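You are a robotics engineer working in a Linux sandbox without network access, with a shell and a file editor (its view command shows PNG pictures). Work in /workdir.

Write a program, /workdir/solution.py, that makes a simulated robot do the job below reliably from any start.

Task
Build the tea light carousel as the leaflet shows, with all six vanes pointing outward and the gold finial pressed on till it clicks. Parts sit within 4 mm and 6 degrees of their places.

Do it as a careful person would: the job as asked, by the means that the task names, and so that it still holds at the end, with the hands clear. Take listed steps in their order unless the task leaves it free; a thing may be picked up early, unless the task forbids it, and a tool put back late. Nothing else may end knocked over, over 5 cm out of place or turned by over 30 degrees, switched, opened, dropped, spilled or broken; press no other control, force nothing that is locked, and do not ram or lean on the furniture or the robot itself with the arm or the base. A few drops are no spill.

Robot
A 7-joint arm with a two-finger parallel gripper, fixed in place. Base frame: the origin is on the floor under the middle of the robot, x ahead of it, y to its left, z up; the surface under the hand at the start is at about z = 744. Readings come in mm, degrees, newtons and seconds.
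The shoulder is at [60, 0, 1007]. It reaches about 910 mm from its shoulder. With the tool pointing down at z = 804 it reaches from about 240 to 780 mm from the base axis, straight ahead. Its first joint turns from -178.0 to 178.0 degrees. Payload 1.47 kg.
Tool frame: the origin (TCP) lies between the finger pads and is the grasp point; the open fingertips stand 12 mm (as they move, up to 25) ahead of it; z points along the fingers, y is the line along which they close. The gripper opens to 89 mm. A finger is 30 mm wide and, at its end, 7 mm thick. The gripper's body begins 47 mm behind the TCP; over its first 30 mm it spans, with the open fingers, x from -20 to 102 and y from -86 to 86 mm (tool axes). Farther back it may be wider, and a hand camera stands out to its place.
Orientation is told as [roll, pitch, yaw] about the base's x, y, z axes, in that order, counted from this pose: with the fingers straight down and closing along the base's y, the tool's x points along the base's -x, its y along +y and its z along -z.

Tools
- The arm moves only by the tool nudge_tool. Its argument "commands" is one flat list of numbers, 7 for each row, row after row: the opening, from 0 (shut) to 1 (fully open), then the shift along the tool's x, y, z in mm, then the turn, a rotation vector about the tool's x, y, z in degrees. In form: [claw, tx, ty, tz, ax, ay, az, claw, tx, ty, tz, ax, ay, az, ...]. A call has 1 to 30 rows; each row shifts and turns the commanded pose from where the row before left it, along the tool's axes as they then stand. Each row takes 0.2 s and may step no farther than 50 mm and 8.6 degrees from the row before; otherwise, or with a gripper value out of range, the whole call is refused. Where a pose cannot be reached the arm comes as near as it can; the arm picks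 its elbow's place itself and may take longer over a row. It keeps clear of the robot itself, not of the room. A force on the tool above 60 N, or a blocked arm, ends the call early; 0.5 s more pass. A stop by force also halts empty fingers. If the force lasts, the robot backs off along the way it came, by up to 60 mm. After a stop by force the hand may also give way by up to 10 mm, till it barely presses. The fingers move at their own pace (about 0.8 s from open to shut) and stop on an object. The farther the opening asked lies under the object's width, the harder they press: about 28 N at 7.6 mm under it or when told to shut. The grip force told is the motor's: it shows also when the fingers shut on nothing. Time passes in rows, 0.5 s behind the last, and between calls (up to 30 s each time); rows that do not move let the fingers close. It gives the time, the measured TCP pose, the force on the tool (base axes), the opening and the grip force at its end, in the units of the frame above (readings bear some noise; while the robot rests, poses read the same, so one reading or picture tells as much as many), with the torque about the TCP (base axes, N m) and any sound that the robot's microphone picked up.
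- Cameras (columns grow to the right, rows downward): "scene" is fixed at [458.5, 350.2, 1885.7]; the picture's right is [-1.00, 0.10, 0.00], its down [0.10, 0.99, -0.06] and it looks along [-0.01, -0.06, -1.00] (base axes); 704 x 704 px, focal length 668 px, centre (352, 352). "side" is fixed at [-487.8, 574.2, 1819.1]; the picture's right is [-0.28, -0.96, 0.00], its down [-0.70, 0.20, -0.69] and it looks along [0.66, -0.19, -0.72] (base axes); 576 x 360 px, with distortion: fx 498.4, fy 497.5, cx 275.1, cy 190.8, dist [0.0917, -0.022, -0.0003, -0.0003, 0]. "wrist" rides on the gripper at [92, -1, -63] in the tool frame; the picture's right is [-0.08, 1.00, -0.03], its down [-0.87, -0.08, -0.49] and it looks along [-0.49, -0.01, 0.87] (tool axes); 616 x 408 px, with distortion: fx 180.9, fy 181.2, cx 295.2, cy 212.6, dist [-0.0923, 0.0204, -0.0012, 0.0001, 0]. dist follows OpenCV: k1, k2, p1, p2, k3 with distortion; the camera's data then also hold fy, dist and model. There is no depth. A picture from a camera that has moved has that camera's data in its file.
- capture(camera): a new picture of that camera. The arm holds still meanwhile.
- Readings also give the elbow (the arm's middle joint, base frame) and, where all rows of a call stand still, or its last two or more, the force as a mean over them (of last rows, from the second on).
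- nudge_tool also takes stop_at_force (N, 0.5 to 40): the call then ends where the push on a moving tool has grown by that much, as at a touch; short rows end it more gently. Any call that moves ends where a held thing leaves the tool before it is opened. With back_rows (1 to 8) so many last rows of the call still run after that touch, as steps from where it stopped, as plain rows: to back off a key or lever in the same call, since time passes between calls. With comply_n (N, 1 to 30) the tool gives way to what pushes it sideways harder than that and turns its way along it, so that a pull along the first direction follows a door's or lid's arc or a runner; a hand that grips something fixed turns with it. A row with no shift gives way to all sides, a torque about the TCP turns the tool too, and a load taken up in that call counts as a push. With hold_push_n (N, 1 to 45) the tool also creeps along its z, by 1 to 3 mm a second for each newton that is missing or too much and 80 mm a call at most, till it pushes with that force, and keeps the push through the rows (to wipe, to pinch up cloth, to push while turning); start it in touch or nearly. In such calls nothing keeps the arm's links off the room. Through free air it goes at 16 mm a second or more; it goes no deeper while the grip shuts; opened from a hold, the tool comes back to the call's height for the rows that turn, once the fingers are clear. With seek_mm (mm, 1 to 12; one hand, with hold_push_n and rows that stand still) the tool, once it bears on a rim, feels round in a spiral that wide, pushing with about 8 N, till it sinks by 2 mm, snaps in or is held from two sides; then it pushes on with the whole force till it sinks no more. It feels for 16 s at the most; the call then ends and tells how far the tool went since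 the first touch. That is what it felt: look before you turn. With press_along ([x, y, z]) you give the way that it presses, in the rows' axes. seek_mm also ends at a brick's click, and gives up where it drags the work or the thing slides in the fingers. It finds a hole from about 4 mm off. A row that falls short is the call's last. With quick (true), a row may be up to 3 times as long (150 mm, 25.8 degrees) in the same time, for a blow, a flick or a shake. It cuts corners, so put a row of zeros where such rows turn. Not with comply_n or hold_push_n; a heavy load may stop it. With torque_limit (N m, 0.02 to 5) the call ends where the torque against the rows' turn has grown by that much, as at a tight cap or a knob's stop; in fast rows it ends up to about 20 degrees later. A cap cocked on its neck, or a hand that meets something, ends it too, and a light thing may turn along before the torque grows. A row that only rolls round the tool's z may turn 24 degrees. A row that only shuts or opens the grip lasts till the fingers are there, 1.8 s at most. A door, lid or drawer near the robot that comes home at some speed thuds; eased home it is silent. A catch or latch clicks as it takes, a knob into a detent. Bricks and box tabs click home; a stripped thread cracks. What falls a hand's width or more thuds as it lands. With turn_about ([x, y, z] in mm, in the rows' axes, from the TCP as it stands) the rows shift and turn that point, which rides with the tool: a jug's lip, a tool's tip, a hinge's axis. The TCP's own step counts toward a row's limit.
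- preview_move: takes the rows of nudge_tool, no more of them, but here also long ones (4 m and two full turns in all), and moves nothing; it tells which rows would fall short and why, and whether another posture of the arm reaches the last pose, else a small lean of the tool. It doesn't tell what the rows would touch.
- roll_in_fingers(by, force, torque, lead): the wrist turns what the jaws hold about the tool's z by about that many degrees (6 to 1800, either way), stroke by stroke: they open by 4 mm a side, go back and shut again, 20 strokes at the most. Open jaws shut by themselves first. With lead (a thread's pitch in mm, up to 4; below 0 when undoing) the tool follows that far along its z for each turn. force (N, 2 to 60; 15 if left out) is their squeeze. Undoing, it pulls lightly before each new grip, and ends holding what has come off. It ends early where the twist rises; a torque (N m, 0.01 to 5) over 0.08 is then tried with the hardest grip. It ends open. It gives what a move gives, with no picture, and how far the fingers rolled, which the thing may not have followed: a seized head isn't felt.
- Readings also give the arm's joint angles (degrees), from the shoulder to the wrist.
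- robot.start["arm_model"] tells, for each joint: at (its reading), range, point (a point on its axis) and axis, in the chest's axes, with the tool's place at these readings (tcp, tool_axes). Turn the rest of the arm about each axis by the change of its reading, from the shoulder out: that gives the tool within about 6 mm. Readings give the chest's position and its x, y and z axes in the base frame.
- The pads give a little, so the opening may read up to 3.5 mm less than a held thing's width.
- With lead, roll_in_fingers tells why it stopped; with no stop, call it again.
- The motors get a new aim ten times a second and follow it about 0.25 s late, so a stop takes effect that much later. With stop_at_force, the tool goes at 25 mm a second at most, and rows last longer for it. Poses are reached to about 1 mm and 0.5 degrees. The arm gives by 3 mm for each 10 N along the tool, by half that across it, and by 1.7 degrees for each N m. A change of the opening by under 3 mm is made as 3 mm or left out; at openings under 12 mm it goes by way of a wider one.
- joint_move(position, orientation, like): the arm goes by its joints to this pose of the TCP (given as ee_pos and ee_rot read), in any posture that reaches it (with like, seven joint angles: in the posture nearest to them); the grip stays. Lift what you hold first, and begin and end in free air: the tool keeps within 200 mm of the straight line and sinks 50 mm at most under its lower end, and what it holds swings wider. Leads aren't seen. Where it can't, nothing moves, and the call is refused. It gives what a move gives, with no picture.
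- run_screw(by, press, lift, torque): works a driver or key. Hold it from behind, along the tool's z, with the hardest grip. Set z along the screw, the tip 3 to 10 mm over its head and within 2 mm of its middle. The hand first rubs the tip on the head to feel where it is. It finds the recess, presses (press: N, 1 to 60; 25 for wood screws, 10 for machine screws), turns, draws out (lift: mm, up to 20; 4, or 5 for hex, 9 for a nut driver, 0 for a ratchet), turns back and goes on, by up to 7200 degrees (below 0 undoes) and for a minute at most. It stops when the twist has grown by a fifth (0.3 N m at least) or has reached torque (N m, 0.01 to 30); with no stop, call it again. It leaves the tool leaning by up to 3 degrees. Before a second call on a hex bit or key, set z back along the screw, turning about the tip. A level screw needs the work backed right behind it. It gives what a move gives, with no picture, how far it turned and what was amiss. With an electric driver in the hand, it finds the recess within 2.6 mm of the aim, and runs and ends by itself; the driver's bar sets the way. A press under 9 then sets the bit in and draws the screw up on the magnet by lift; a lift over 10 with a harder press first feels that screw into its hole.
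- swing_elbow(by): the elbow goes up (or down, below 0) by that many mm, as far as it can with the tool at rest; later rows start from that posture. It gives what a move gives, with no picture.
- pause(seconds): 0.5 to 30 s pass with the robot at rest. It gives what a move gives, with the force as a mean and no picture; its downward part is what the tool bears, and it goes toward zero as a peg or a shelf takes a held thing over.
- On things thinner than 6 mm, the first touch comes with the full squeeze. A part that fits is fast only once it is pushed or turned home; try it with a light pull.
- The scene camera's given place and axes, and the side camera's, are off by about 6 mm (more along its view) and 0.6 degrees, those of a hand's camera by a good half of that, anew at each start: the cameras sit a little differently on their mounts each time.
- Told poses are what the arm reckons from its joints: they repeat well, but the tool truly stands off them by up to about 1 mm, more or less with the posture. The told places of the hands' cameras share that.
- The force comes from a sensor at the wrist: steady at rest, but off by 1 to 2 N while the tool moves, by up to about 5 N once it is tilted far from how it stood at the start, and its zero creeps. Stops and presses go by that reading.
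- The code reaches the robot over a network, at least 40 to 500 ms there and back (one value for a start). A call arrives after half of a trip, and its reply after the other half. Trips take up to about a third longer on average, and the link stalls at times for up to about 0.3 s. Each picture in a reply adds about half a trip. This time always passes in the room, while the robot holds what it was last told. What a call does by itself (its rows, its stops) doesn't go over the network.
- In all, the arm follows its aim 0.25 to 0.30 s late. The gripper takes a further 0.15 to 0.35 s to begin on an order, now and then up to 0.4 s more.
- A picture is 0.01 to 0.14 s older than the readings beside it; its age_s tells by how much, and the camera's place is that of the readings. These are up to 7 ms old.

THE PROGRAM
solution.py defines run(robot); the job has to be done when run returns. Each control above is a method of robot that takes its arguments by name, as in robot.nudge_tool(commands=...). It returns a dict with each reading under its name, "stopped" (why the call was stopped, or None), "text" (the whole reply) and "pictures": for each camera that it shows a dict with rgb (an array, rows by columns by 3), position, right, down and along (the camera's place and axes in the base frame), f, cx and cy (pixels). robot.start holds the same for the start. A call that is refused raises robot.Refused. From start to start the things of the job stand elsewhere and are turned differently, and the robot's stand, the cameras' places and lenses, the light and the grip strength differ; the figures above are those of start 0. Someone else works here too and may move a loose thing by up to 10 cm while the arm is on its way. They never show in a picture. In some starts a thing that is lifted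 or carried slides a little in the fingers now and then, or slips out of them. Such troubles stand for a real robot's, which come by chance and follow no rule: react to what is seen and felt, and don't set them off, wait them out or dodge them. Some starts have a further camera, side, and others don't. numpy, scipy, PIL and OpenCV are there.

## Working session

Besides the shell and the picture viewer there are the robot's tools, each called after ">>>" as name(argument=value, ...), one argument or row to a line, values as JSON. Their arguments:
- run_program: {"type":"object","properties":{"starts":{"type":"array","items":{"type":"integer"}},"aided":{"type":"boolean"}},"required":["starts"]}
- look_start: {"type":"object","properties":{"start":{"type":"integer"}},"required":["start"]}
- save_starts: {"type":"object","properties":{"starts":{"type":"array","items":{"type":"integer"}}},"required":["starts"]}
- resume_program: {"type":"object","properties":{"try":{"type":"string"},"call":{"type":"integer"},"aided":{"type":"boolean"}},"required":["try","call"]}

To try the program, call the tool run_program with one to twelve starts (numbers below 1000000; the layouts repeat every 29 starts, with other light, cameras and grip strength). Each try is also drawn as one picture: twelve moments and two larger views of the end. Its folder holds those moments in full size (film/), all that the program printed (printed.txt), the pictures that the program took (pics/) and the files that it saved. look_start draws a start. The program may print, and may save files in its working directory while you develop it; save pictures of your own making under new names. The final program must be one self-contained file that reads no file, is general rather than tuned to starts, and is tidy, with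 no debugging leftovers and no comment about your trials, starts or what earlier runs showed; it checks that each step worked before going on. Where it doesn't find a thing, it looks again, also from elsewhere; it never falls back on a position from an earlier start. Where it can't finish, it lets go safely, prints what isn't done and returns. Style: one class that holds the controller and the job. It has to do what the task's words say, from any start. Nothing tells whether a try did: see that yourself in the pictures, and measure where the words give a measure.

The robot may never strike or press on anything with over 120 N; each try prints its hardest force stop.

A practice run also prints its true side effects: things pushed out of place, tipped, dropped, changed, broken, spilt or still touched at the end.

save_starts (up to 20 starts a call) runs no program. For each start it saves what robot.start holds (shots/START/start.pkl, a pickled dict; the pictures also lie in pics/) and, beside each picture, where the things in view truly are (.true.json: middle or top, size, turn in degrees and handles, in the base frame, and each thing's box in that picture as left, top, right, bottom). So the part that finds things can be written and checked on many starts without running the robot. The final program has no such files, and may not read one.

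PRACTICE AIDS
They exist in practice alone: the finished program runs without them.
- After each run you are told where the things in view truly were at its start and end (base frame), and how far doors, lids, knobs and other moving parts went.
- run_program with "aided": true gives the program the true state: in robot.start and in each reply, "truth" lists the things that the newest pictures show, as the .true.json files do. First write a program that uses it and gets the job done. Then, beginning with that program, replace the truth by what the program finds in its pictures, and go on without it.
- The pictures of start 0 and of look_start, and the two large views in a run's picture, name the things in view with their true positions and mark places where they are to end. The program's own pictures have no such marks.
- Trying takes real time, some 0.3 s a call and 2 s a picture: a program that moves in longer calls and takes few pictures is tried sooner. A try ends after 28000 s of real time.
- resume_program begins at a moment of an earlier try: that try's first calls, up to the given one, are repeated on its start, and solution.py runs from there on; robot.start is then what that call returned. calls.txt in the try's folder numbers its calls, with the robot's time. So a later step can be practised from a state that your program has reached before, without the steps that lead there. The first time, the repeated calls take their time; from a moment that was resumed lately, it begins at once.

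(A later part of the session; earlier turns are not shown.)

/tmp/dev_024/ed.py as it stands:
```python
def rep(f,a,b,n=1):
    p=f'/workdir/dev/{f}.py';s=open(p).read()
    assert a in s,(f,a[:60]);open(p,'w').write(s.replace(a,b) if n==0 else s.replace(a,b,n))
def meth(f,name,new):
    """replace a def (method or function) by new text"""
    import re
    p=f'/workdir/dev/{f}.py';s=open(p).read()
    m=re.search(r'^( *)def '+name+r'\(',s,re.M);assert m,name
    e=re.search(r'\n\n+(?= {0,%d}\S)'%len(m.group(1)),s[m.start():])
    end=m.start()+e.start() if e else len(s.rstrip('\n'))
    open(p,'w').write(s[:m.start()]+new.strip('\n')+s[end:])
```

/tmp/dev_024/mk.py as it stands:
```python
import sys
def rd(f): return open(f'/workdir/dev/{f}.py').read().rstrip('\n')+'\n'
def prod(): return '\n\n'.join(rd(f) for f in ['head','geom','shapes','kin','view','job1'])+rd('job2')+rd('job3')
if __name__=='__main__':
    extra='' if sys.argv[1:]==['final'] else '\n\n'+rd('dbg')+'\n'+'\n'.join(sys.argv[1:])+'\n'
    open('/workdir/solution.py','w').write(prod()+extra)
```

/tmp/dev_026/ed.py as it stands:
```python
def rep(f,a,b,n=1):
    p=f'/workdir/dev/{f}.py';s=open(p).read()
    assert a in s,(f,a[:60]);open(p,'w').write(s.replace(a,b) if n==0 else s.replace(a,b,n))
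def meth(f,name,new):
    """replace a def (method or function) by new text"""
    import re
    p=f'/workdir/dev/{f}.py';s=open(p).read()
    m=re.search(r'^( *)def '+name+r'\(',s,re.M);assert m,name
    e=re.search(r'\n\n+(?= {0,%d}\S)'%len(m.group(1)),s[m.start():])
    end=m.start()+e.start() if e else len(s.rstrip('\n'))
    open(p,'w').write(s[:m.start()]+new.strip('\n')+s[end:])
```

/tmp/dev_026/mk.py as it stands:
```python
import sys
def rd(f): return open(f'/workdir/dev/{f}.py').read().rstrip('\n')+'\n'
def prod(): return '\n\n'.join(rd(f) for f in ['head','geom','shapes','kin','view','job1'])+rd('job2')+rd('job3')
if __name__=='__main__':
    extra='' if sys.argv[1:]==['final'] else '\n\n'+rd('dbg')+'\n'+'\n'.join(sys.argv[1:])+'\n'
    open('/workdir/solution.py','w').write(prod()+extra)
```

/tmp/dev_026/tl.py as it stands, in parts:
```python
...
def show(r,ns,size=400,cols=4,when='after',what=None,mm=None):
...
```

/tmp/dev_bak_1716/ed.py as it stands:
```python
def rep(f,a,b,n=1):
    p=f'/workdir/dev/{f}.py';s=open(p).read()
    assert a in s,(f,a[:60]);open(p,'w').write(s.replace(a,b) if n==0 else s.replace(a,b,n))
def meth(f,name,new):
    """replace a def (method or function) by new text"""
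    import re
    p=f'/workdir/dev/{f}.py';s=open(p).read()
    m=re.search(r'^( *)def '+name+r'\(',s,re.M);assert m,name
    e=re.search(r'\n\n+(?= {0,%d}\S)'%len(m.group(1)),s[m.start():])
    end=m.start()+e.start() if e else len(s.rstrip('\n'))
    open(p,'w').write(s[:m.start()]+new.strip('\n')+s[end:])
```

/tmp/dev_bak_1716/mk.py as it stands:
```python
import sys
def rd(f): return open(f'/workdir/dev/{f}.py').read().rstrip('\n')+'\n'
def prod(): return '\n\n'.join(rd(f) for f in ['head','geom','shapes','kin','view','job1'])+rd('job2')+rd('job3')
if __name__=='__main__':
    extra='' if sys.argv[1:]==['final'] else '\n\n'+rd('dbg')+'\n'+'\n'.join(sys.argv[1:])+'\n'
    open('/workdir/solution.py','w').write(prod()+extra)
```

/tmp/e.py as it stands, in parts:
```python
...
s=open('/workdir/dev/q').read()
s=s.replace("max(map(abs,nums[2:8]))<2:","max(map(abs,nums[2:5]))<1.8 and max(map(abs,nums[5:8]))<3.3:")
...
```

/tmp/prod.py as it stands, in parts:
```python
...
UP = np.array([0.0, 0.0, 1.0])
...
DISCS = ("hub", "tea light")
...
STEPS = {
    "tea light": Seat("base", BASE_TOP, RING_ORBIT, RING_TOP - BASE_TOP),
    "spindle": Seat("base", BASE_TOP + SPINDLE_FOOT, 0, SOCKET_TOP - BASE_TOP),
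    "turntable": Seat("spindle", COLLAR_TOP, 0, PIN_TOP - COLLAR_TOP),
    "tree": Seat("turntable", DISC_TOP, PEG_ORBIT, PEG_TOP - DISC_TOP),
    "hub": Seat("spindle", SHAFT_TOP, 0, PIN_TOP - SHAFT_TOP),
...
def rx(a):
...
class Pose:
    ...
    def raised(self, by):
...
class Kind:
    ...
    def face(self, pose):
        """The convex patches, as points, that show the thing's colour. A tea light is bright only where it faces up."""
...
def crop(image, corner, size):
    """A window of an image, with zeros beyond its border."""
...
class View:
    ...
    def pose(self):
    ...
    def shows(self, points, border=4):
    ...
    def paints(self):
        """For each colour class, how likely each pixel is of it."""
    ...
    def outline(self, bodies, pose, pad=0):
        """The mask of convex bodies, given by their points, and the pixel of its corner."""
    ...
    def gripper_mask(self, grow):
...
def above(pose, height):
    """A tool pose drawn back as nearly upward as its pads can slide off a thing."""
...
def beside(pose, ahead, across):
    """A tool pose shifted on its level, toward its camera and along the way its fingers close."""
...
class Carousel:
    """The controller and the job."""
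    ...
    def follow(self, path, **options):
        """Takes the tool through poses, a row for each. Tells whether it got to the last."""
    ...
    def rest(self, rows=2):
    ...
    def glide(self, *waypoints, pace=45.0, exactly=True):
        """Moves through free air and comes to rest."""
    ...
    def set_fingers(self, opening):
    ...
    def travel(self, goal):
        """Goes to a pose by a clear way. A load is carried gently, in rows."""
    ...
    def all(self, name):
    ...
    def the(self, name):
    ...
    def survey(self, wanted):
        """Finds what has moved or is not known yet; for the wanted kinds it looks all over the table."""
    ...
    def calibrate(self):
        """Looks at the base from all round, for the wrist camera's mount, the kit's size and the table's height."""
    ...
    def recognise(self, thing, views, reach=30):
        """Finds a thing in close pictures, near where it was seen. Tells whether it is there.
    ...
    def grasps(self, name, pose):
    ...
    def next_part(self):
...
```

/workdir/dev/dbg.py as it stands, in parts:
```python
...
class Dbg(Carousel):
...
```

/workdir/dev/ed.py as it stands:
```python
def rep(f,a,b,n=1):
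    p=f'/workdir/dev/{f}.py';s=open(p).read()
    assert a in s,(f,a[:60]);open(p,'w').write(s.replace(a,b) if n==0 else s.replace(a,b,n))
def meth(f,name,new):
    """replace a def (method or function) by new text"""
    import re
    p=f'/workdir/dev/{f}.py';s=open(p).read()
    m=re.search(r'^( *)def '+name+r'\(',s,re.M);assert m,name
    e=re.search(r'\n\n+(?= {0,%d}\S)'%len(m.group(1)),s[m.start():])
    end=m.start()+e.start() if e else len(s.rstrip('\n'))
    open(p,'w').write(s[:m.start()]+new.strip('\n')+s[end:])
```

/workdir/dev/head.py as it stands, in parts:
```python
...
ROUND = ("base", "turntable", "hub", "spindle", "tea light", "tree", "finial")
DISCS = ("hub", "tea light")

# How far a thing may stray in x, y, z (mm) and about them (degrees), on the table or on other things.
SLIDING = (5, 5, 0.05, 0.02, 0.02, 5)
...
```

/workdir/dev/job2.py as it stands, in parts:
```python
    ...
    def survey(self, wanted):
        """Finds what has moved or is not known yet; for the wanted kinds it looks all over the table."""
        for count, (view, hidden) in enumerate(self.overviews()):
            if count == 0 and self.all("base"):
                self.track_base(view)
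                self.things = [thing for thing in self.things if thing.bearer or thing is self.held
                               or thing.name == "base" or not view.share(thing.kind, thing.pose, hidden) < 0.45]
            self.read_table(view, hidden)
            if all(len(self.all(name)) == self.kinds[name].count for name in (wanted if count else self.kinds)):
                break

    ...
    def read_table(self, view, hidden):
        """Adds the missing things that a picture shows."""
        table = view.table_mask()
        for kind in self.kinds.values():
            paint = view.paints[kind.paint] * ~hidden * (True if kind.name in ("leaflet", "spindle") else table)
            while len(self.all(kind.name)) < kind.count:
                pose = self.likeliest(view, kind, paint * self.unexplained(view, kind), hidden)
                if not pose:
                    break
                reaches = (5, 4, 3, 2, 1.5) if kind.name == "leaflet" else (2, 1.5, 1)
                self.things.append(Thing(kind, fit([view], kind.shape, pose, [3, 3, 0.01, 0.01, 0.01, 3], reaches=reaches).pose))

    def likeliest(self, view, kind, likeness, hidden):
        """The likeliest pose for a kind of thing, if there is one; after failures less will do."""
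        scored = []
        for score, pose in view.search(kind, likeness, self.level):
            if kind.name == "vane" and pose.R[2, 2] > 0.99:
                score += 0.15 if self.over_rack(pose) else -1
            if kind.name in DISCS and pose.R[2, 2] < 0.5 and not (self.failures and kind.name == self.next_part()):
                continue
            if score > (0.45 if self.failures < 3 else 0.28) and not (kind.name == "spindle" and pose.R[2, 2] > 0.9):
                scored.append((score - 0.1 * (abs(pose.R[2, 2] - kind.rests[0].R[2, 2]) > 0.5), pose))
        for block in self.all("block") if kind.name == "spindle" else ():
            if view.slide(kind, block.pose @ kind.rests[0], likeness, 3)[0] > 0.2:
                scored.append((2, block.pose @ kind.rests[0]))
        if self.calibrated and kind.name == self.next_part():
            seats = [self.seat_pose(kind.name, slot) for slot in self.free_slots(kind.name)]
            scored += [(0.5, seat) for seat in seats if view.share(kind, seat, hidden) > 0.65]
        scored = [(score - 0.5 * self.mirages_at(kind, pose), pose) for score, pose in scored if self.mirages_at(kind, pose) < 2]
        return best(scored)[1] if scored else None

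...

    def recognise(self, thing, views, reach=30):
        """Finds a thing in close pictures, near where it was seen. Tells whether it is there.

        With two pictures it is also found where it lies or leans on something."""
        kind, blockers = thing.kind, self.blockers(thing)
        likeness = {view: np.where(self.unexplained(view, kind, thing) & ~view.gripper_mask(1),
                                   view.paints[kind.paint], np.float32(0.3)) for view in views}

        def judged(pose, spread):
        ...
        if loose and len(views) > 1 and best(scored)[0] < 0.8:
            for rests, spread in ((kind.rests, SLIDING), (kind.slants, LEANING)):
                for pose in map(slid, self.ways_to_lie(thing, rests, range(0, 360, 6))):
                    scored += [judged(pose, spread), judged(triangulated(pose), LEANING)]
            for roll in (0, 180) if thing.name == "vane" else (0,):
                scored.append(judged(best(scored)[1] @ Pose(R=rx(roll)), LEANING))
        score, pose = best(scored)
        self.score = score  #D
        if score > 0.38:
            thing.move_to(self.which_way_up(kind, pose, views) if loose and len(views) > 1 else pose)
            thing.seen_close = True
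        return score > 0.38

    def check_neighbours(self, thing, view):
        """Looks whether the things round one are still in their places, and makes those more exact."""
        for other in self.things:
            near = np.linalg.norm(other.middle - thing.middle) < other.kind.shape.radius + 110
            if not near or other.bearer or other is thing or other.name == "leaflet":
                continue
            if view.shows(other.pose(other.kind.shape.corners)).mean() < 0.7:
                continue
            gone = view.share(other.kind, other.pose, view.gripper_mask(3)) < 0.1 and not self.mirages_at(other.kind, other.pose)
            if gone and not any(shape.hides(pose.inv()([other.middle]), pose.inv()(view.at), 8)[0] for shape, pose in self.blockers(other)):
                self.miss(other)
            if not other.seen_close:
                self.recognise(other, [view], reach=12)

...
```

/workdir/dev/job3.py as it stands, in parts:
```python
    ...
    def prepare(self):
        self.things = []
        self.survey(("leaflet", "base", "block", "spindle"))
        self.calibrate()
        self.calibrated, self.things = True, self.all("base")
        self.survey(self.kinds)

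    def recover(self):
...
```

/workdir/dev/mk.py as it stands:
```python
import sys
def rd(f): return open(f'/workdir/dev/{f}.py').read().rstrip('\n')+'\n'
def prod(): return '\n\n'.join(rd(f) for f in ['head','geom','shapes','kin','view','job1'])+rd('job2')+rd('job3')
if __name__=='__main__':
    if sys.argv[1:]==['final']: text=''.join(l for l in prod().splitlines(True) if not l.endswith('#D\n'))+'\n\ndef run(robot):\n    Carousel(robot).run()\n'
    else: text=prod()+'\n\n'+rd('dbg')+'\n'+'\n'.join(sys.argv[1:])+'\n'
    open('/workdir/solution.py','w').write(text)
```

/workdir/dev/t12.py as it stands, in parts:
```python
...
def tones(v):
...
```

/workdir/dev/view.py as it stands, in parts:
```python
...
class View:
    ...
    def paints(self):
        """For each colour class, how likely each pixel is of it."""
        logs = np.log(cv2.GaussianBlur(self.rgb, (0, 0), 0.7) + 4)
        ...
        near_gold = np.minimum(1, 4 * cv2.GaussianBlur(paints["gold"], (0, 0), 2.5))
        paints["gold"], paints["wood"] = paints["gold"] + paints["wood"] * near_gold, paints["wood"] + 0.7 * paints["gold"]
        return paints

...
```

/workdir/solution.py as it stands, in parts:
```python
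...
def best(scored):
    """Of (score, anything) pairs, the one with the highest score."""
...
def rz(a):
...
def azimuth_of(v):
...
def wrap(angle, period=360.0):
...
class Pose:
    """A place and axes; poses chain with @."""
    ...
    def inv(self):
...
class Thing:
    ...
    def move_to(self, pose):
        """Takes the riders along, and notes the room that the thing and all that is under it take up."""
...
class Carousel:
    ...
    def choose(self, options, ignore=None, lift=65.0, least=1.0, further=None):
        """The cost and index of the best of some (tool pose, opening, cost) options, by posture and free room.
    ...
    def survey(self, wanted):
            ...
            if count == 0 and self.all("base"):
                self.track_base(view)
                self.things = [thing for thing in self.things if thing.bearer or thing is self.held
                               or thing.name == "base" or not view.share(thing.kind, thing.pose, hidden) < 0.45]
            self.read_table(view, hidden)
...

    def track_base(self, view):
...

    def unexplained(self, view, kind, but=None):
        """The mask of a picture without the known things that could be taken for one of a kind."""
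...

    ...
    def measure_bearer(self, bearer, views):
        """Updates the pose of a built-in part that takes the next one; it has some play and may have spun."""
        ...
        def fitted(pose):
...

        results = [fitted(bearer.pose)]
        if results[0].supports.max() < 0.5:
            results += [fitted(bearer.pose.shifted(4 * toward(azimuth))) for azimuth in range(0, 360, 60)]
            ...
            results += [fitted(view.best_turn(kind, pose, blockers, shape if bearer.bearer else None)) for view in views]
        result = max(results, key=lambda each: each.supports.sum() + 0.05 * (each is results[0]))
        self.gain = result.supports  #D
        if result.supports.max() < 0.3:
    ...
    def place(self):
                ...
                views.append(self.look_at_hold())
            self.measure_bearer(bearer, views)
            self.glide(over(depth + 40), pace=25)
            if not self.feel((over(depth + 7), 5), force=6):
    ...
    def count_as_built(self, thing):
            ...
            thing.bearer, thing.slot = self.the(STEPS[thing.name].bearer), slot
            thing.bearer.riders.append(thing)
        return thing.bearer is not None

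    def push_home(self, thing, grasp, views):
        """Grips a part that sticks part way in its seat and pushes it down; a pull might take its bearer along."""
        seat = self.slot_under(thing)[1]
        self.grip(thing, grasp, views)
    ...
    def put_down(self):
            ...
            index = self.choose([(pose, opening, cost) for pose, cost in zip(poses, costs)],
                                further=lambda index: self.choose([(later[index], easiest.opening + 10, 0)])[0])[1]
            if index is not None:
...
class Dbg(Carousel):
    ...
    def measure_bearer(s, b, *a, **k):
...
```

```bash
cd /workdir; python3 - <<'E'
exec(open('/workdir/dev/ed.py').read())
rep('view','''        paints["gold"], paints["wood"] = paints''','''        near_brown = np.minimum(1, 4 * cv2.GaussianBlur(paints["brown"], (0, 0), 6))
        paints["brown"] += (paints["wood"] + paints["white"]) * near_brown * np.clip((0.5 - tones[..., 2]) / 0.15, 0, 1)
        paints["gold"], paints["wood"] = paints''')
rep('view','''        """For each colour class, how likely each pixel is of it."""''','''        """For each colour class, how likely each pixel is of it. A sheen on gold or brown counts with it."""''')
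meth('view','share','''
    def share(self, kind, pose, hidden, paint=None):
        """The share of a thing's outline that has its colour, or another; nan where the place does not show."""
        mask, corner = self.outline(kind.face(pose), pose)
        shown = mask & (crop((~hidden).astype(np.uint8), corner, mask.shape[::-1]) > 0)
        painted = crop(self.paints[paint or kind.paint], corner, mask.shape[::-1])
        return painted[shown].mean() if shown.sum() > 0.5 * mask.sum() else np.nan

    def lacks(self, thing, hidden, least):
        """Whether a thing has left its place: a part's colour is missing there, or the table shows in another's."""
        if thing.name in STEPS:
            return self.share(thing.kind, thing.pose, hidden) < least
        return 1 - self.share(thing.kind, thing.pose, hidden, "table") < least + 0.2
''')
rep('job2','not view.share(thing.kind, thing.pose, hidden) < 0.45]','not view.lacks(thing, hidden, 0.45)]')
rep('job2','view.share(other.kind, other.pose, view.gripper_mask(3)) < 0.1 and','view.lacks(other, view.gripper_mask(3), 0.1) and')
rep('job2','''                reaches = (5, 4, 3, 2, 1.5) if kind.name == "leaflet"''','''                if kind.name in ("rack", "block"):
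                    self.things = [thing for thing in self.things if thing.kind.paint != "wood" or thing.seen_close]
                reaches = (5, 4, 3, 2, 1.5) if kind.name == "leaflet"''')
rep('job2','''"""Adds the missing things that a picture shows."""''','''"""Adds the missing things that a picture shows. With a holder, the wooden parts are read anew."""''')
rep('job2','''            if kind.name in DISCS and pose.R[2, 2] < 0.5 and not (self.failures and kind.name == self.next_part()):''','''            if kind.name in (*DISCS, "spindle") and pose.R[2, 2] < 0.5 and not (self.failures and kind.name == self.next_part()):''')
rep('job2','def recognise(self, thing, views, reach=30):','def recognise(self, thing, views, reach=30, least=0.38):')
rep('job2','score > 0.38','score > least',0)
rep('job2','reach=12)','reach=12, least=0.7)')
rep('job3','''        self.survey(("leaflet", "base", "block", "spindle"))
        self.calibrate()
        self.calibrated, self.things = True, self.all("base")
        self.survey(self.kinds)
''','''        self.survey(TALL)
        self.check_tall_things()
        self.calibrate()
        self.things = self.all("base")
        self.survey(self.kinds)
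        self.check_tall_things()
        self.calibrated = True

    def check_tall_things(self):
        """The arm does not come down before it knows what stands in its way, unless that cannot be found at all."""
        for name in TALL if self.failures < 4 else ():
            self.the(name)
''')
rep('head','DISCS = ("hub", "tea light")\n','DISCS = ("hub", "tea light")\nTALL = ("leaflet", "base", "block", "spindle")\n')
E
dev/x "
for s,n0 in((48,616),(58,526)):
    R=Run((27,s));n=max(k for k in R.L if k<=n0);j,v=R.at(n,'after');t=j.held;k=t.kind
    print(s,n,'pose',t.pose.R[2],'grasp z',j.grasp.pose.R[:,2],'x',j.grasp.pose.R[:,0],j.grasp[1:],j.in_hand.inv().R[:,2])
    print([(x.round()[:2],round(j.room_around(t,x[None]))) for x in j.free_spots()])
    c0=j.choose
    def ch(o,*a,**kw):
        r=c0(o,*a,**kw)
        if len(o)>1: print(len(o),np.isfinite([x[2] for x in o]).sum(),r,c0(o),c0([(p,17,0) for p,_,_ in o]))
        return r
    j.choose=ch
    try: Carousel.put_down(j)
    except Exception as e: print(e)
" | sed 's/np.float64//g; s/np.int64//g'
```

```text
48 615 pose [ 0.    0.25 -0.97] grasp z [ 0.   -0.5   0.87] x [-0.    0.87  0.5 ] ((5.762052067014171), (12.76205206701417), 0, (25.347826086956523), False) [-0.   -0.51  0.86]
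[(array([304., 390.]), 98), (array([ 514., -184.]), 100), (array([ 484., -245.]), 100), (array([ 469., -133.]), 100), (array([454., -69.]), 100), (array([ 470., -320.]), 100)]
144 138 (inf, None) (inf, None) (inf, None)
144 123 (inf, None) (inf, None) (inf, None)
144 138 (inf, None) (inf, None) (inf, None)
144 138 (inf, None) (inf, None) (inf, None)
144 138 (inf, None) (inf, None) (inf, None)
144 138 (inf, None) (inf, None) (inf, None)
144 138 (inf, None) (inf, None) (inf, None)
144 138 (inf, None) (inf, None) (inf, None)
144 144 (inf, None) (inf, None) (inf, None)
144 105 (inf, None) ((1.459802588289142), (19)) ((0.36106816286697063), (100))
144 87 (inf, None) ((1.7643270115438503), (14)) ((0.47250733334954154), (127))
there is no room to put the vane down
58 525 pose [-0.    0.26 -0.96] grasp z [0. 0. 1.] x [1. 0. 0.] ((10.41577195149062), (17.41577195149062), 0, (22.4), False) [0.01 0.   1.  ]
[(array([217., 432.]), 99), (array([128., 485.]), 100), (array([262., 380.]), 100), (array([149., 421.]), 96), (array([ 98., 549.]), 100), (array([602.,  96.]), 100)]
144 130 (inf, None) (inf, None) (inf, None)
144 102 (inf, None) (inf, None) (inf, None)
144 130 (inf, None) (inf, None) (inf, None)
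144 130 (inf, None) (inf, None) (inf, None)
144 130 (inf, None) (inf, None) (inf, None)
144 130 (inf, None) (inf, None) (inf, None)
144 130 (inf, None) (inf, None) (inf, None)
144 130 (inf, None) (inf, None) (inf, None)
144 143 (inf, None) (inf, None) (inf, None)
144 71 (inf, None) ((2.1495603989088163), (21)) ((0.8541389455045911), (48))
144 54 (inf, None) (inf, None) (inf, None)
there is no room to put the vane down
```

```bash
cd /workdir; python3 - <<'E'
exec(open('/workdir/dev/ed.py').read())
rep('job3','further=lambda index: self.choose([(later[index], easiest.opening + 10, 0)])[0])[1]','further=lambda index: min(self.choose([(later[index], easiest.opening, 0)])[0], 30))[1]')
rep('job3','''            self.measure_bearer(bearer, views)
            seats =''','''            bearer.riders.append(thing)
            try:
                self.measure_bearer(bearer, views)
            finally:
                bearer.riders.remove(thing)
            seats =''')
rep('job2','''        result = max(results, key=lambda each: each.supports.sum() + 0.05 * (each is results[0]))
''','''        result = max(results, key=lambda each: each.supports.sum() - doubt(each))
''')
rep('job2','''        results = [fitted(bearer.pose)]
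''','''        def doubt(result):
            spun = azimuth_of(results[0].pose.R.T @ result.pose.R[:, 0])
            return 0 if result is results[0] else 0.3 if abs(spun) > 30 and abs(wrap(spun, kind.period)) < 4 else 0.05

        results = [fitted(bearer.pose)]
''')
rep('job2','''                self.track_base(view)
''','''                self.track_base(view)
                self.track_vanes(view, hidden)
''')
rep('job2','''    def unexplained(''','''    def track_vanes(self, view, hidden):
        """Follows the hub by its vanes, should it have spun, and forgets a vane that is no longer on it."""
        vanes = [vane for vane in self.all("vane") if vane.bearer]
        for hub in self.all("hub") if vanes else ():
            scored = []
            for angle in range(0, 360, 3):
                pose = hub.pose @ Pose(R=rz(angle))
                shares = [view.share(vane.kind, pose @ hub.pose.inv() @ vane.pose, hidden) for vane in vanes]
                scored.append((np.nan_to_num(shares, nan=0.6).mean() + 0.12 * (angle == 0), pose))
            hub.move_to(best(scored)[1])
        for vane in vanes:
            if view.lacks(vane, hidden, 0.3):
                vane.bearer.riders.remove(vane)
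                self.things.remove(vane)

    def unexplained(''')
E
ls runs | head -14 | tr '\n' ' '; grep -l -i "tea" runs/00*/solution.py | tr '\n' ' '; grep -h -A12 "===== tea" runs/00*/printed.txt runs/010*/printed.txt | grep fingers | head -5; dev/w 21 9 58 66
```

```text
002_start0 003_start4 004_start4 005_start0 006_start4 007_start4 008_start4 009_start4 010_start4 011_start0 011_start4 012_start0 012_start1 012_start2 runs/003_start4/solution.py runs/004_start4/solution.py runs/005_start0/solution.py runs/006_start4/solution.py runs/007_start4/solution.py runs/008_start4/solution.py runs/009_start4/solution.py 29 65s   fingers 34.13 36.8 6.6 F [0.0, -0.2, 0.0]
44 83s   fingers 34.17 36.8 6.6 F [-0.2, -0.3, 0.2]
44 84s   fingers 34.47 36.8 4.3 F [0.0, -0.2, 0.0]
67 115s   fingers 34.47 37.2 5.6 F [0.1, -0.3, 0.2]
89 146s   fingers 34.47 36.8 4.4 F [0.1, -0.5, 0.0]
58 recognise tea light {} True 0.65 [600. -76. 748.] [-0. 0.39 -0. ] 0.994
58 plan True 3.91 az -33 z [-0.09 -0.06 -0.99] gc 0.0 cpu 2.1
62 feel True off [0.05 0.23 0.17] F [0.1, 0.1, -0.2]
63 fingers 30.83 31.2 1.0 F [-0.1, 1.1, 4.1]
64 fingers 47.33 47.2 0.1 F [-0.1, 0.2, -0.3]
tea light (4 to go): the fingers missed the tea light.
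65 feel True off [ 0.09 -0.13 -0.06] F [-0.3, 0.1, -0.4]
```

```bash
cd /workdir; cat > /tmp/ex.py <<'E'
UPTO='spindle'
def _pick(s,t,g,views):
    s.k=getattr(s,'k',-1)+1;rng=np.random.default_rng(s.k);SF=lambda o:Carousel.set_fingers(s,o)
    pose=t.pose@g.pose
    if s.k==3: pose=pose.raised(-3)
    s.glide(above(pose,65),above(pose,20),pace=15);s.glide(pose,pace=4);out=[];W=g.width
    plan=[[q] for q in (2.4,3.5,4.5,6,7.6,W) for _ in range(8)] if s.k==0 else [[-1,2.4]]*70 if s.k==1 else [[2.4]]*70
    for i,qs in enumerate(plan):
        off=rng.uniform(-1.2,1.2)
        s.follow([beside(pose,0,off)])
        for q in qs: SF(W-q)
        out.append((s.width-W,s.reply['grip_force']))
        if s.width-W<-1.65 or s.reply['stopped']: print('BREAK?',s.k,i,qs,round(off,1),np.round(out[-3:],1).tolist(),s.reply['stopped'],s.reply['ft_force']);s.rest(5);print('   then',round(s.width-W,1),s.reply['grip_force'])
        bad=s.width-W<-1.9
        SF(W+12)
        if bad: break
    print('RESULT',s.k,i,np.percentile(out,[0,50,100],axis=0).round(1).T.tolist())
    s.glide(above(pose,65),pace=10);t.bearer=s.the('base');t.slot=s.k
def _place(s): pass
Dbg.pick=_pick;Dbg.place=_place
E
python3 dev/mk.py "$(cat /tmp/ex.py)"
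```

```text
(no output)
```

>>> run_program(
  starts=[63,33,37],
)

```text
start 63: the program ran to its end; ended at 597 s after 366 calls; force stops 0; side effects: carousel light2 broken; carousel light3 broken; picture: runs/029_start63/film.png
truly, at the start (base frame, mm): carousel base middle [479.0, 1.0, 762.0], turned -70.0 degrees; tea light middle [541.0, -387.0, 745.0], turned 139.0 degrees; tea light middle [395.0, -184.0, 745.0], turned -102.0 degrees; tea light middle [409.0, -313.0, 745.0], turned -158.0 degrees; tea light middle [311.0, 407.0, 745.0], turned -44.0 degrees; carousel spindle middle [611.0, -230.0, 844.0], turned 111.0 degrees; turntable middle [353.0, 203.0, 751.0], turned -81.0 degrees; fir tree middle [439.0, -194.0, 766.0], turned -98.0 degrees; fir tree middle [300.0, -166.0, 766.0], turned -160.0 degrees; fir tree middle [349.0, -375.0, 766.0], turned 113.0 degrees; fir tree middle [636.0, -46.0, 766.0], turned 126.0 degrees; vane hub middle [631.0, -452.0, 745.0], turned 167.0 degrees; wooden vane middle [477.0, 534.0, 744.0], turned 146.0 degrees; wooden vane middle [500.0, 373.0, 764.0], turned 8.0 degrees; wooden vane middle [508.0, 321.0, 764.0], turned 8.0 degrees; wooden vane middle [261.0, 268.0, 744.0], turned -94.0 degrees
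truly, at the end (base frame, mm): carousel base middle [479.0, 1.0, 762.0], turned -70.0 degrees; tea light middle [540.0, -387.0, 745.0], turned 130.0 degrees; tea light middle [393.0, -184.0, 745.0], turned -96.0 degrees; tea light middle [409.0, -313.0, 745.0], turned -158.0 degrees; tea light middle [311.0, 408.0, 745.0], turned -44.0 degrees; carousel spindle middle [611.0, -230.0, 844.0], turned 111.0 degrees; turntable middle [353.0, 203.0, 751.0], turned -81.0 degrees; fir tree middle [439.0, -194.0, 766.0], turned -98.0 degrees; fir tree middle [300.0, -166.0, 766.0], turned -160.0 degrees; fir tree middle [349.0, -375.0, 766.0], turned 113.0 degrees; fir tree middle [636.0, -46.0, 766.0], turned 126.0 degrees; vane hub middle [631.0, -452.0, 745.0], turned 167.0 degrees; wooden vane middle [477.0, 534.0, 744.0], turned 146.0 degrees; wooden vane middle [500.0, 373.0, 764.0], turned 8.0 degrees; wooden vane middle [508.0, 321.0, 764.0], turned 8.0 degrees; wooden vane middle [261.0, 268.0, 744.0], turned -94.0 degrees

start 33: the program ran to its end; ended at 863 s after 661 calls; force stops 0; side effects: carousel light2 broken; picture: runs/029_start33/film.png
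truly, at the start (base frame, mm): carousel base middle [595.0, 297.0, 755.0], turned -50.0 degrees; tea light middle [708.0, 19.0, 738.0], turned 155.0 degrees; tea light middle [301.0, 267.0, 738.0], turned 11.0 degrees; tea light middle [781.0, -103.0, 738.0], turned 23.0 degrees; tea light middle [371.0, 223.0, 738.0], turned 124.0 degrees; carousel spindle middle [642.0, 141.0, 837.0], turned -31.0 degrees; turntable middle [270.0, 366.0, 744.0], turned -26.0 degrees; fir tree middle [778.0, 188.0, 759.0], turned 85.0 degrees; fir tree middle [494.0, -21.0, 759.0], turned -60.0 degrees; fir tree middle [584.0, -18.0, 759.0], turned -98.0 degrees; fir tree middle [416.0, 75.0, 759.0], turned -173.0 degrees; vane hub middle [434.0, 263.0, 738.0], turned 150.0 degrees; wooden vane middle [407.0, 637.0, 737.0], turned 73.0 degrees; wooden vane middle [122.0, 578.0, 738.0], turned -69.0 degrees; wooden vane middle [271.0, 752.0, 737.0], turned 71.0 degrees; wooden vane middle [236.0, 504.0, 737.0], turned 35.0 degrees
truly, at the end (base frame, mm): carousel base middle [595.0, 297.0, 755.0], turned -50.0 degrees; tea light middle [708.0, 19.0, 738.0], turned 152.0 degrees; tea light middle [301.0, 269.0, 738.0], turned 9.0 degrees; tea light middle [781.0, -102.0, 738.0], turned 23.0 degrees; tea light middle [371.0, 222.0, 738.0], turned 128.0 degrees; carousel spindle middle [642.0, 141.0, 837.0], turned -31.0 degrees; turntable middle [270.0, 366.0, 744.0], turned -26.0 degrees; fir tree middle [778.0, 188.0, 759.0], turned 85.0 degrees; fir tree middle [494.0, -21.0, 759.0], turned -60.0 degrees; fir tree middle [584.0, -18.0, 759.0], turned -98.0 degrees; fir tree middle [416.0, 75.0, 759.0], turned -173.0 degrees; vane hub middle [434.0, 263.0, 738.0], turned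 150.0 degrees; wooden vane middle [407.0, 637.0, 737.0], turned 73.0 degrees; wooden vane middle [122.0, 578.0, 738.0], turned -69.0 degrees; wooden vane middle [271.0, 752.0, 737.0], turned 71.0 degrees; wooden vane middle [236.0, 504.0, 737.0], turned 35.0 degrees

start 37: the program ran to its end; ended at 1119 s after 860 calls; force stops 0; side effects: none; picture: runs/029_start37/film.png
truly, at the start (base frame, mm): carousel base middle [424.0, 284.0, 756.0], turned -33.0 degrees; tea light middle [671.0, 124.0, 739.0], turned -40.0 degrees; tea light middle [638.0, -99.0, 739.0], turned -155.0 degrees; tea light middle [439.0, 23.0, 739.0], turned 180.0 degrees; tea light middle [519.0, 125.0, 739.0], turned -12.0 degrees; carousel spindle middle [587.0, 186.0, 838.0], turned -78.0 degrees; turntable middle [206.0, 383.0, 745.0], turned -137.0 degrees; fir tree middle [684.0, 4.0, 760.0], turned -141.0 degrees; fir tree middle [657.0, 242.0, 760.0], turned 151.0 degrees; fir tree middle [501.0, 70.0, 760.0], turned -110.0 degrees; fir tree middle [645.0, 318.0, 760.0], turned -124.0 degrees; vane hub middle [155.0, 566.0, 739.0], turned 112.0 degrees; wooden vane middle [212.0, 761.0, 738.0], turned -14.0 degrees; wooden vane middle [358.0, 615.0, 738.0], turned -143.0 degrees; wooden vane middle [86.0, 486.0, 738.0], turned -97.0 degrees; wooden vane middle [50.0, 696.0, 738.0], turned -56.0 degrees
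truly, at the end (base frame, mm): carousel base middle [424.0, 284.0, 756.0], turned -33.0 degrees; tea light middle [670.0, 126.0, 739.0], turned -42.0 degrees; tea light middle [638.0, -99.0, 739.0], turned -161.0 degrees; tea light middle [439.0, 23.0, 739.0], turned -177.0 degrees; tea light middle [518.0, 127.0, 739.0], turned -7.0 degrees; carousel spindle middle [587.0, 186.0, 838.0], turned -78.0 degrees; turntable middle [206.0, 383.0, 745.0], turned -137.0 degrees; fir tree middle [684.0, 4.0, 760.0], turned -141.0 degrees; fir tree middle [657.0, 242.0, 760.0], turned 151.0 degrees; fir tree middle [501.0, 70.0, 760.0], turned -110.0 degrees; fir tree middle [645.0, 318.0, 760.0], turned -124.0 degrees; vane hub middle [155.0, 566.0, 739.0], turned 112.0 degrees; wooden vane middle [212.0, 761.0, 738.0], turned -14.0 degrees; wooden vane middle [358.0, 615.0, 738.0], turned -143.0 degrees; wooden vane middle [86.0, 486.0, 738.0], turned -97.0 degrees; wooden vane middle [50.0, 696.0, 738.0], turned -56.0 degrees
```

```bash
cd /workdir; grep -h -E "BREAK|RESULT|then|END" runs/028*/printed.txt | cut -c1-170 | head -50
```

```text
grep: runs/028*/printed.txt: No such file or directory
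```

```bash
cd /workdir; ls runs | tail -4; for s in 63 33 37; do echo "# $s"; grep -h -E "BREAK|RESULT|then|END" runs/029_start$s/printed.txt | cut -c1-170 | head -14; done
```

```text
027_start63
029_start33
029_start37
029_start63
# 63
BREAK? 0 22 [4.5] 0.4 [[-1.4, 7.9], [-1.4, 7.5], [-1.8, 7.6]] None [0.1, -0.2, 0.2]
   then -1.8 7.9
BREAK? 0 23 [4.5] 0.4 [[-1.4, 7.5], [-1.8, 7.6], [-1.8, 7.5]] None [0.3, -0.1, 0.5]
   then -1.8 7.4
BREAK? 0 24 [6] 0.3 [[-1.8, 7.6], [-1.8, 7.5], [-2.1, 9.0]] None [0.2, -0.1, 0.7]
   then -2.1 8.9
RESULT 0 24 [[-2.1, -1.0, -0.7], [2.5, 5.3, 9.0]]
BREAK? 1 0 [-1, 2.4] 0.0 [[-1.8, 7.8]] None [0.3, -0.3, 0.7]
   then 4.5 1.6
BREAK? 1 1 [-1, 2.4] 1.1 [[-1.8, 7.8], [-2.1, 0.0]] None [0.1, -0.2, 0.1]
   then -2.1 0.0
RESULT 1 1 [[-2.1, -1.9, -1.8], [0.0, 3.9, 7.8]]
BREAK? 2 0 [2.4] -0.6 [[-3.7, 0.1]] None [0.2, -0.3, 0.1]
   then -2.1 0.0
# 33
BREAK? 0 17 [4.5] 0.1 [[-1.4, 4.0], [-1.4, 6.0], [-1.8, 6.5]] None [0.2, 0.1, 0.5]
   then -1.8 7.1
BREAK? 0 18 [4.5] -0.5 [[-1.4, 6.0], [-1.8, 6.5], [-1.8, 6.1]] None [0.0, -0.2, 0.4]
   then -1.8 6.5
BREAK? 0 19 [4.5] -0.2 [[-1.8, 6.5], [-1.8, 6.1], [-1.8, 6.8]] None [0.2, -0.1, 0.3]
   then -1.8 6.7
BREAK? 0 20 [4.5] -1.1 [[-1.8, 6.1], [-1.8, 6.8], [-1.8, 6.3]] None [0.1, -0.1, 0.3]
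   then -1.8 6.4
BREAK? 0 21 [4.5] -0.9 [[-1.8, 6.8], [-1.8, 6.3], [-1.8, 5.9]] None [0.0, -0.2, 0.3]
   then -1.8 5.6
BREAK? 0 22 [4.5] 0.4 [[-1.8, 6.3], [-1.8, 5.9], [-1.8, 6.4]] None [0.2, -0.1, 0.4]
   then -1.8 6.4
BREAK? 0 23 [4.5] 0.4 [[-1.8, 5.9], [-1.8, 6.4], [-1.8, 6.2]] None [0.2, -0.1, 0.3]
   then -1.8 6.3
# 37
BREAK? 0 32 [7.6] -0.9 [[-1.3, 16.8], [-1.3, 16.6], [-2.1, 24.7]] None [0.4, -0.5, 0.7]
   then -2.1 24.2
RESULT 0 32 [[-2.1, -0.9, -0.5], [6.5, 13.8, 24.7]]
RESULT 1 69 [[-0.9, -0.9, -0.5], [5.3, 7.0, 7.7]]
RESULT 2 69 [[-0.9, -0.9, -0.1], [4.7, 7.2, 8.3]]
RESULT 3 69 [[-0.9, -0.9, -0.5], [6.3, 7.3, 8.1]]
END spindle (1 to go) cpu 32 real 769
```

```bash
cd /workdir; for s in 63 33; do echo "# $s"; grep -h -E "BREAK|RESULT|then|END" runs/029_start$s/printed.txt | cut -c1-170 | tail -n +15 | head -14; done; grep -n -B8 -A3 "BREAK? 1 0" runs/029_start63/printed.txt | cut -c1-150
```

```text
# 63
RESULT 2 0 [[-3.7, -3.7, -3.7], [0.1, 0.1, 0.1]]
BREAK? 3 33 [2.4] 1.0 [[-1.4, 2.9], [-1.4, 3.0], [-1.8, 2.7]] None [0.2, -0.2, 0.4]
   then -1.8 2.7
BREAK? 3 38 [2.4] 0.5 [[-1.4, 2.5], [-1.4, 2.1], [-1.8, 2.5]] None [0.3, -0.4, 0.4]
   then -1.8 2.2
RESULT 3 69 [[-1.8, -1.4, -0.7], [2.1, 2.8, 9.8]]
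END spindle (1 to go) cpu 30 real 410
# 33
BREAK? 0 24 [6] 0.3 [[-1.8, 6.4], [-1.8, 6.2], [-3.4, 7.9]] None [0.0, -0.2, 0.6]
   then -3.4 8.0
RESULT 0 24 [[-3.4, -1.4, -1.4], [1.5, 4.2, 7.9]]
RESULT 1 69 [[-1.4, -1.4, -1.0], [1.6, 2.2, 3.4]]
RESULT 2 69 [[-1.4, -1.4, -1.0], [1.5, 2.3, 3.0]]
BREAK? 3 6 [2.4] -0.1 [[-1.0, 2.2], [-1.0, 2.1], [-1.8, 0.7]] None [0.9, -0.4, 0.4]
   then 7.0 0.1
BREAK? 3 7 [2.4] -0.8 [[-1.0, 2.1], [-1.8, 0.7], [-2.2, 0.1]] None [0.8, -0.4, 0.4]
   then -2.2 0.1
RESULT 3 7 [[-2.2, -1.0, -0.6], [0.1, 2.4, 5.3]]
END spindle (1 to go) cpu 31 real 591
18-   then -1.8 7.4
19-BREAK? 0 24 [6] 0.3 [[-1.8, 7.6], [-1.8, 7.5], [-2.1, 9.0]] None [0.2, -0.1, 0.7]
20-   then -2.1 8.9
21-RESULT 0 24 [[-2.1, -1.0, -0.7], [2.5, 5.3, 9.0]]
22-108 192s ===== tea light
23-108 192s   plan True -0.22 az -13 z [-0. -0. -1.] gc 0.0 cpu 0.6
24-115 202s   recognise tea light {} True 0.82 [ 409. -312.  738.] [0.04 0.65 0.  ] 1.0
25-115 202s   plan True -0.22 az -16 z [-0. -0. -1.] gc 0.0 cpu 0.6
26:BREAK? 1 0 [-1, 2.4] 0.0 [[-1.8, 7.8]] None [0.3, -0.3, 0.7]
27-  ! 121 stopped in row 5: the held thing left the tool [] [0.3, -0.1, 0.5]
28-   then 4.5 1.6
29-BREAK? 1 1 [-1, 2.4] 1.1 [[-1.8, 7.8], [-2.1, 0.0]] None [0.1, -0.2, 0.1]
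```

```bash
cd /workdir; dev/x "
import re
rows=[]
for d in sorted(glob.glob('/workdir/runs/02[0-9]_*')):
    r,s=map(int,d.split('/')[-1].split('_start'))
    if not os.path.exists(d+'/log.pkl'): continue
    f=f'shots/{s if os.path.exists(f\"shots/{s}\") else s%29}/pics/000_scene.true.json'
    T=[t for t in json.load(open(f))['things'] if t['name']=='tea light'];used=set()
    L=open(d+'/printed.txt').read().split('\n');pos=None
    for i,l in enumerate(L):
        m=re.search(r'recognise tea light \{\} True \S+ \[\s*(\S+)\s+(\S+)',l)
        if m: pos=np.array([float(m.group(1)),float(m.group(2))])
        m=re.search(r'plan True \S+ az (\S+) z \[(.*?)\]',l)
        if m: az=float(m.group(1));lean=np.degrees(np.arccos(min(1,-float(m.group(2).split()[2]))))
        if '=====' in l: pos=None
        if pos is not None and (re.search(r' fingers [23]\d\.',l) or l.startswith(('BREAK','RESULT'))):
            k=[k for k,t in enumerate(T) if np.linalg.norm(t['centre'][:2]-pos)<5 and k not in used]
            if k: used.add(k[0]);rows.append((r,s,pos.astype(int).tolist(),(az-T[k[0]]['yaw'])%180,lean))
            pos=None
print(len(rows))
for x in rows:
    if x[0]==29 or x[:2] in((21,9),(27,63)): print(x)
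print(np.histogram([x[3]%90 for x in rows],18,(0,90))[0])
" | sed 's/np.float64//g'
```

```text
201
(21, 9, [349, -167], 56.0, (0.0))
(21, 9, [326, -385], 122.0, (0.0))
(21, 9, [600, -256], 67.0, (0.0))
(21, 9, [586, -527], 80.0, (11.478340954533579))
(27, 63, [396, -184], 86.0, (0.0))
(27, 63, [409, -312], 145.0, (0.0))
(27, 63, [311, 408], 29.0, (0.0))
(29, 33, [302, 267], 122.0, (0.0))
(29, 33, [372, 223], 82.0, (0.0))
(29, 33, [709, 20], 54.0, (0.0))
(29, 33, [782, -103], 156.0, (16.260204708311967))
(29, 37, [438, 22], 150.0, (0.0))
(29, 37, [519, 125], 83.0, (11.478340954533579))
(29, 37, [637, -99], 51.0, (0.0))
(29, 37, [671, 124], 144.0, (0.0))
(29, 63, [396, -184], 86.0, (0.0))
(29, 63, [409, -312], 142.0, (0.0))
(29, 63, [311, 408], 33.0, (0.0))
(29, 63, [542, -387], 25.0, (0.0))
[ 6  6 10 10  3 12 11  5 11 19 17 16 11 14  8 11 17 14]
```

```bash
cd /workdir; cat > /tmp/ex.py <<'E'
UPTO='spindle'
VAR=int.from_bytes(os.urandom(2),'big')%6
def _pick(s,t,g,views):
    s.k=getattr(s,'k',-1)+1;SF=lambda o:Carousel.set_fingers(s,o);W=g.width
    name,q,turned,up,lean=[('full',W,0,0,0),('light',1.6,0,0,0),('turn11',2.4,11,0,0),('high',2.4,0,5,0),('six',6,0,0,0),('turn45',2.4,45,0,0)][(VAR+s.k)%6]
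    pose=(t.pose@Pose(R=rz(turned))@g.pose).raised(up)
    s.glide(above(pose,65),above(pose,20),pace=15);s.glide(pose,pace=4);out=[]
    for cycle in range(3):
        SF(W-q)
        for i in range(5 if cycle==0 else 2):
            out.append('%.1f/%.0f%s'%(s.width-W,s.reply['grip_force'],'!' if s.reply['stopped'] else ''));s.rest(1)
        SF(W+12);out.append('|')
    print('RESULT',s.k,name,*out)
    s.glide(above(pose,65),pace=10);t.bearer=s.the('base');t.slot=s.k
def _place(s): pass
Dbg.pick=_pick;Dbg.place=_place
E
python3 dev/mk.py "$(cat /tmp/ex.py)"
```

```text
(no output)
```

>>> run_program(
  starts=[63,63,63,63,63,63],
)

```text
start 63: the program ran to its end; ended at 223 s after 120 calls; force stops 0; side effects: carousel light2 broken; picture: runs/030_start63/film.png
truly, at the start (base frame, mm): carousel base middle [479.0, 1.0, 762.0], turned -70.0 degrees; tea light middle [541.0, -387.0, 745.0], turned 139.0 degrees; tea light middle [395.0, -184.0, 745.0], turned -102.0 degrees; tea light middle [409.0, -313.0, 745.0], turned -158.0 degrees; tea light middle [311.0, 407.0, 745.0], turned -44.0 degrees; carousel spindle middle [611.0, -230.0, 844.0], turned 111.0 degrees; turntable middle [353.0, 203.0, 751.0], turned -81.0 degrees; fir tree middle [439.0, -194.0, 766.0], turned -98.0 degrees; fir tree middle [300.0, -166.0, 766.0], turned -160.0 degrees; fir tree middle [349.0, -375.0, 766.0], turned 113.0 degrees; fir tree middle [636.0, -46.0, 766.0], turned 126.0 degrees; vane hub middle [631.0, -452.0, 745.0], turned 167.0 degrees; wooden vane middle [477.0, 534.0, 744.0], turned 146.0 degrees; wooden vane middle [500.0, 373.0, 764.0], turned 8.0 degrees; wooden vane middle [508.0, 321.0, 764.0], turned 8.0 degrees; wooden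 vane middle [261.0, 268.0, 744.0], turned -94.0 degrees
truly, at the end (base frame, mm): carousel base middle [479.0, 1.0, 762.0], turned -70.0 degrees; tea light middle [541.0, -388.0, 745.0], turned 139.0 degrees; tea light middle [395.0, -185.0, 745.0], turned -102.0 degrees; tea light middle [409.0, -313.0, 745.0], turned -158.0 degrees; tea light middle [311.0, 408.0, 745.0], turned -44.0 degrees; carousel spindle middle [611.0, -230.0, 844.0], turned 111.0 degrees; turntable middle [353.0, 203.0, 751.0], turned -81.0 degrees; fir tree middle [439.0, -194.0, 766.0], turned -98.0 degrees; fir tree middle [300.0, -166.0, 766.0], turned -160.0 degrees; fir tree middle [349.0, -375.0, 766.0], turned 113.0 degrees; fir tree middle [636.0, -46.0, 766.0], turned 126.0 degrees; vane hub middle [631.0, -452.0, 745.0], turned 167.0 degrees; wooden vane middle [477.0, 534.0, 744.0], turned 146.0 degrees; wooden vane middle [500.0, 373.0, 764.0], turned 8.0 degrees; wooden vane middle [508.0, 321.0, 764.0], turned 8.0 degrees; wooden vane middle [261.0, 268.0, 744.0], turned -94.0 degrees
```

```bash
cd /workdir; grep -h RESULT runs/030_start63/printed.txt; grep -E "^  !" runs/030_start63/printed.txt | head -5; dev/slips 2>/dev/null | tail -30 | cut -c1-140
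```

```text
RESULT 0 turn11 -1.0/3 -1.0/3 -1.0/3 -1.0/3 -1.0/3 | -1.0/3 -1.0/3 | -1.0/3 -1.0/2 |
RESULT 1 high -0.7/4 -0.7/4 -0.7/3 -0.7/3 -0.7/4 | -0.7/3 -0.7/3 | -3.4/21! -2.7/0 |
RESULT 2 six -2.1/9 -2.1/9 -2.1/9 -2.1/9 -2.1/9 | -2.1/9 -2.1/8 | -2.1/8 -2.1/8 |
RESULT 3 turn45 -0.7/3 -0.7/3 -0.7/3 -0.7/3 -0.7/3 | -0.7/5 -0.7/5 | -0.7/3 -0.7/3 |
  ! 64 stopped in row 1: the held thing left the tool [] [-0.1, -0.2, 1.1]
011_start4 tea light pick 1 grip (43, 83) n 44 44 85.8 s nudge_tool
015_start6 tree pick 7 grip (170, 316) n 173 173 322.6 s nudge_tool
020_start6 hub pick 11 grip (287, 527) n 290 290 532.7 s nudge_tool
020_start6 vane pick 19 grip (489, 894) n 491 491 896.4 s nudge_tool
021_start11 vane pick 14 grip (422, 716) n 423 423 715.6 s capture
021_start11 vane pick 19 grip (610, 1062) n 615 615 1070.7 s nudge_tool
022_start13 vane pick 16 grip (561, 1089) n 563 563 1091.8 s nudge_tool
022_start13 vane pick 20 grip (658, 1270) n 661 661 1276.2 s nudge_tool
022_start16 tea light pick 2 grip (74, 157) n 76 76 160.4 s nudge_tool
022_start16 tree pick 9 grip (270, 542) n 273 273 548.1 s nudge_tool
022_start16 vane pick 15 grip (440, 894) n 451 451 914.8 s nudge_tool
023_start18 vane pick 6 grip (166, 276) n 186 186 311.2 s nudge_tool
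023_start18 vane pick 15 grip (418, 722) n 420 420 724.3 s nudge_tool
024_start29 tea light pick 6 grip (163, 280) n 165 165 282.5 s nudge_tool
024_start34 tea light pick 2 grip (49, 90) n 51 51 92.3 s nudge_tool
024_start34 tea light pick 5 grip (119, 200) n 121 121 201.9 s nudge_tool
025_start33 tea light pick 7 grip (143, 273) n 143 143 272.7 s nudge_tool
026_start33 tea light pick 5 grip (153, 286) n 153 153 286.3 s nudge_tool
027_start47 tree pick 7 grip (202, 343) n 204 204 345.6 s nudge_tool
027_start48 tea light pick 4 grip (123, 231) n 130 130 245.6 s nudge_tool
027_start58 vane pick 18 grip (499, 855) n 502 502 860.5 s nudge_tool
027_start63 tea light pick 2 grip (62, 131) n 64 64 132.9 s nudge_tool
```

```bash
cd /workdir; cat > /tmp/ex.py <<'E'
UPTO='spindle'
YAW=[((541,-387),139),((395,-184),-102),((409,-313),-158),((311,407),-44),((708,19),155),((301,267),11),((781,-103),23),((371,223),124)]
OPT=dict(base=([2.4],0,0),low=([2.4],-4,0),light=([-1.6,1.5],0,0),six=([6],0,0),full=([40],0,0),roll=([2.4],0,4))
ORDER=['low light roll six full base','light roll six low full base','roll six low light full base','six full low roll light base']
def _pick(s,t,g,views):
    s.k=getattr(s,'k',-1)+1;SF=lambda o:Carousel.set_fingers(s,max(o,0));W=g.width
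    yaw=min(YAW,key=lambda e:np.linalg.norm(t.pose.p[:2]-e[0]))[1]
    O=[(Pose(t.pose.p,rz(yaw+a))@x.pose,x.opening,x.cost+(a%180<90)) for a in (146.25,326.25,33.75,213.75) for x in s.grasps(t.name,t.pose) if x.firm]
    pose=O[s.choose(O,t)[1]][0];s.travel(above(pose,65));s.glide(above(pose,20),pace=15);out=[];bad=False
    for name in ORDER[s.k].split():
        qs,up,roll=OPT[name];s.glide(pose.raised(up)@Pose(20*UP,rx(roll))@Pose(-20*UP),pace=4);got=[]
        for cycle in range(10):
            for q in qs: SF(W-q)
            stop=s.reply['stopped'];got.append((s.width-W,s.reply['grip_force']));s.rest(1)
            bad=stop or s.reply['stopped'] or s.width-W<-min(q,5)+0.35 and name!='light'
            if bad: out.append('%s BREAK at %d %s %.1f'%(name,cycle,np.round(got[-2:],1).tolist(),s.width-W))
            SF(W+12)
            if bad: break
        if bad: break
        out.append('%s %.1f/%.1f'%(name,*np.median(got,0)))
    print('RESULT',s.k,t.pose.p.round(),round(azimuth_of(pose.R[:,0])-yaw)%180,'; '.join(out))
    s.glide(above(pose,65),pace=10);t.bearer=s.the('base');t.slot=s.k
def _place(s): pass
Dbg.pick=_pick;Dbg.place=_place
E
python3 dev/mk.py "$(cat /tmp/ex.py)"
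```

```text
(no output)
```

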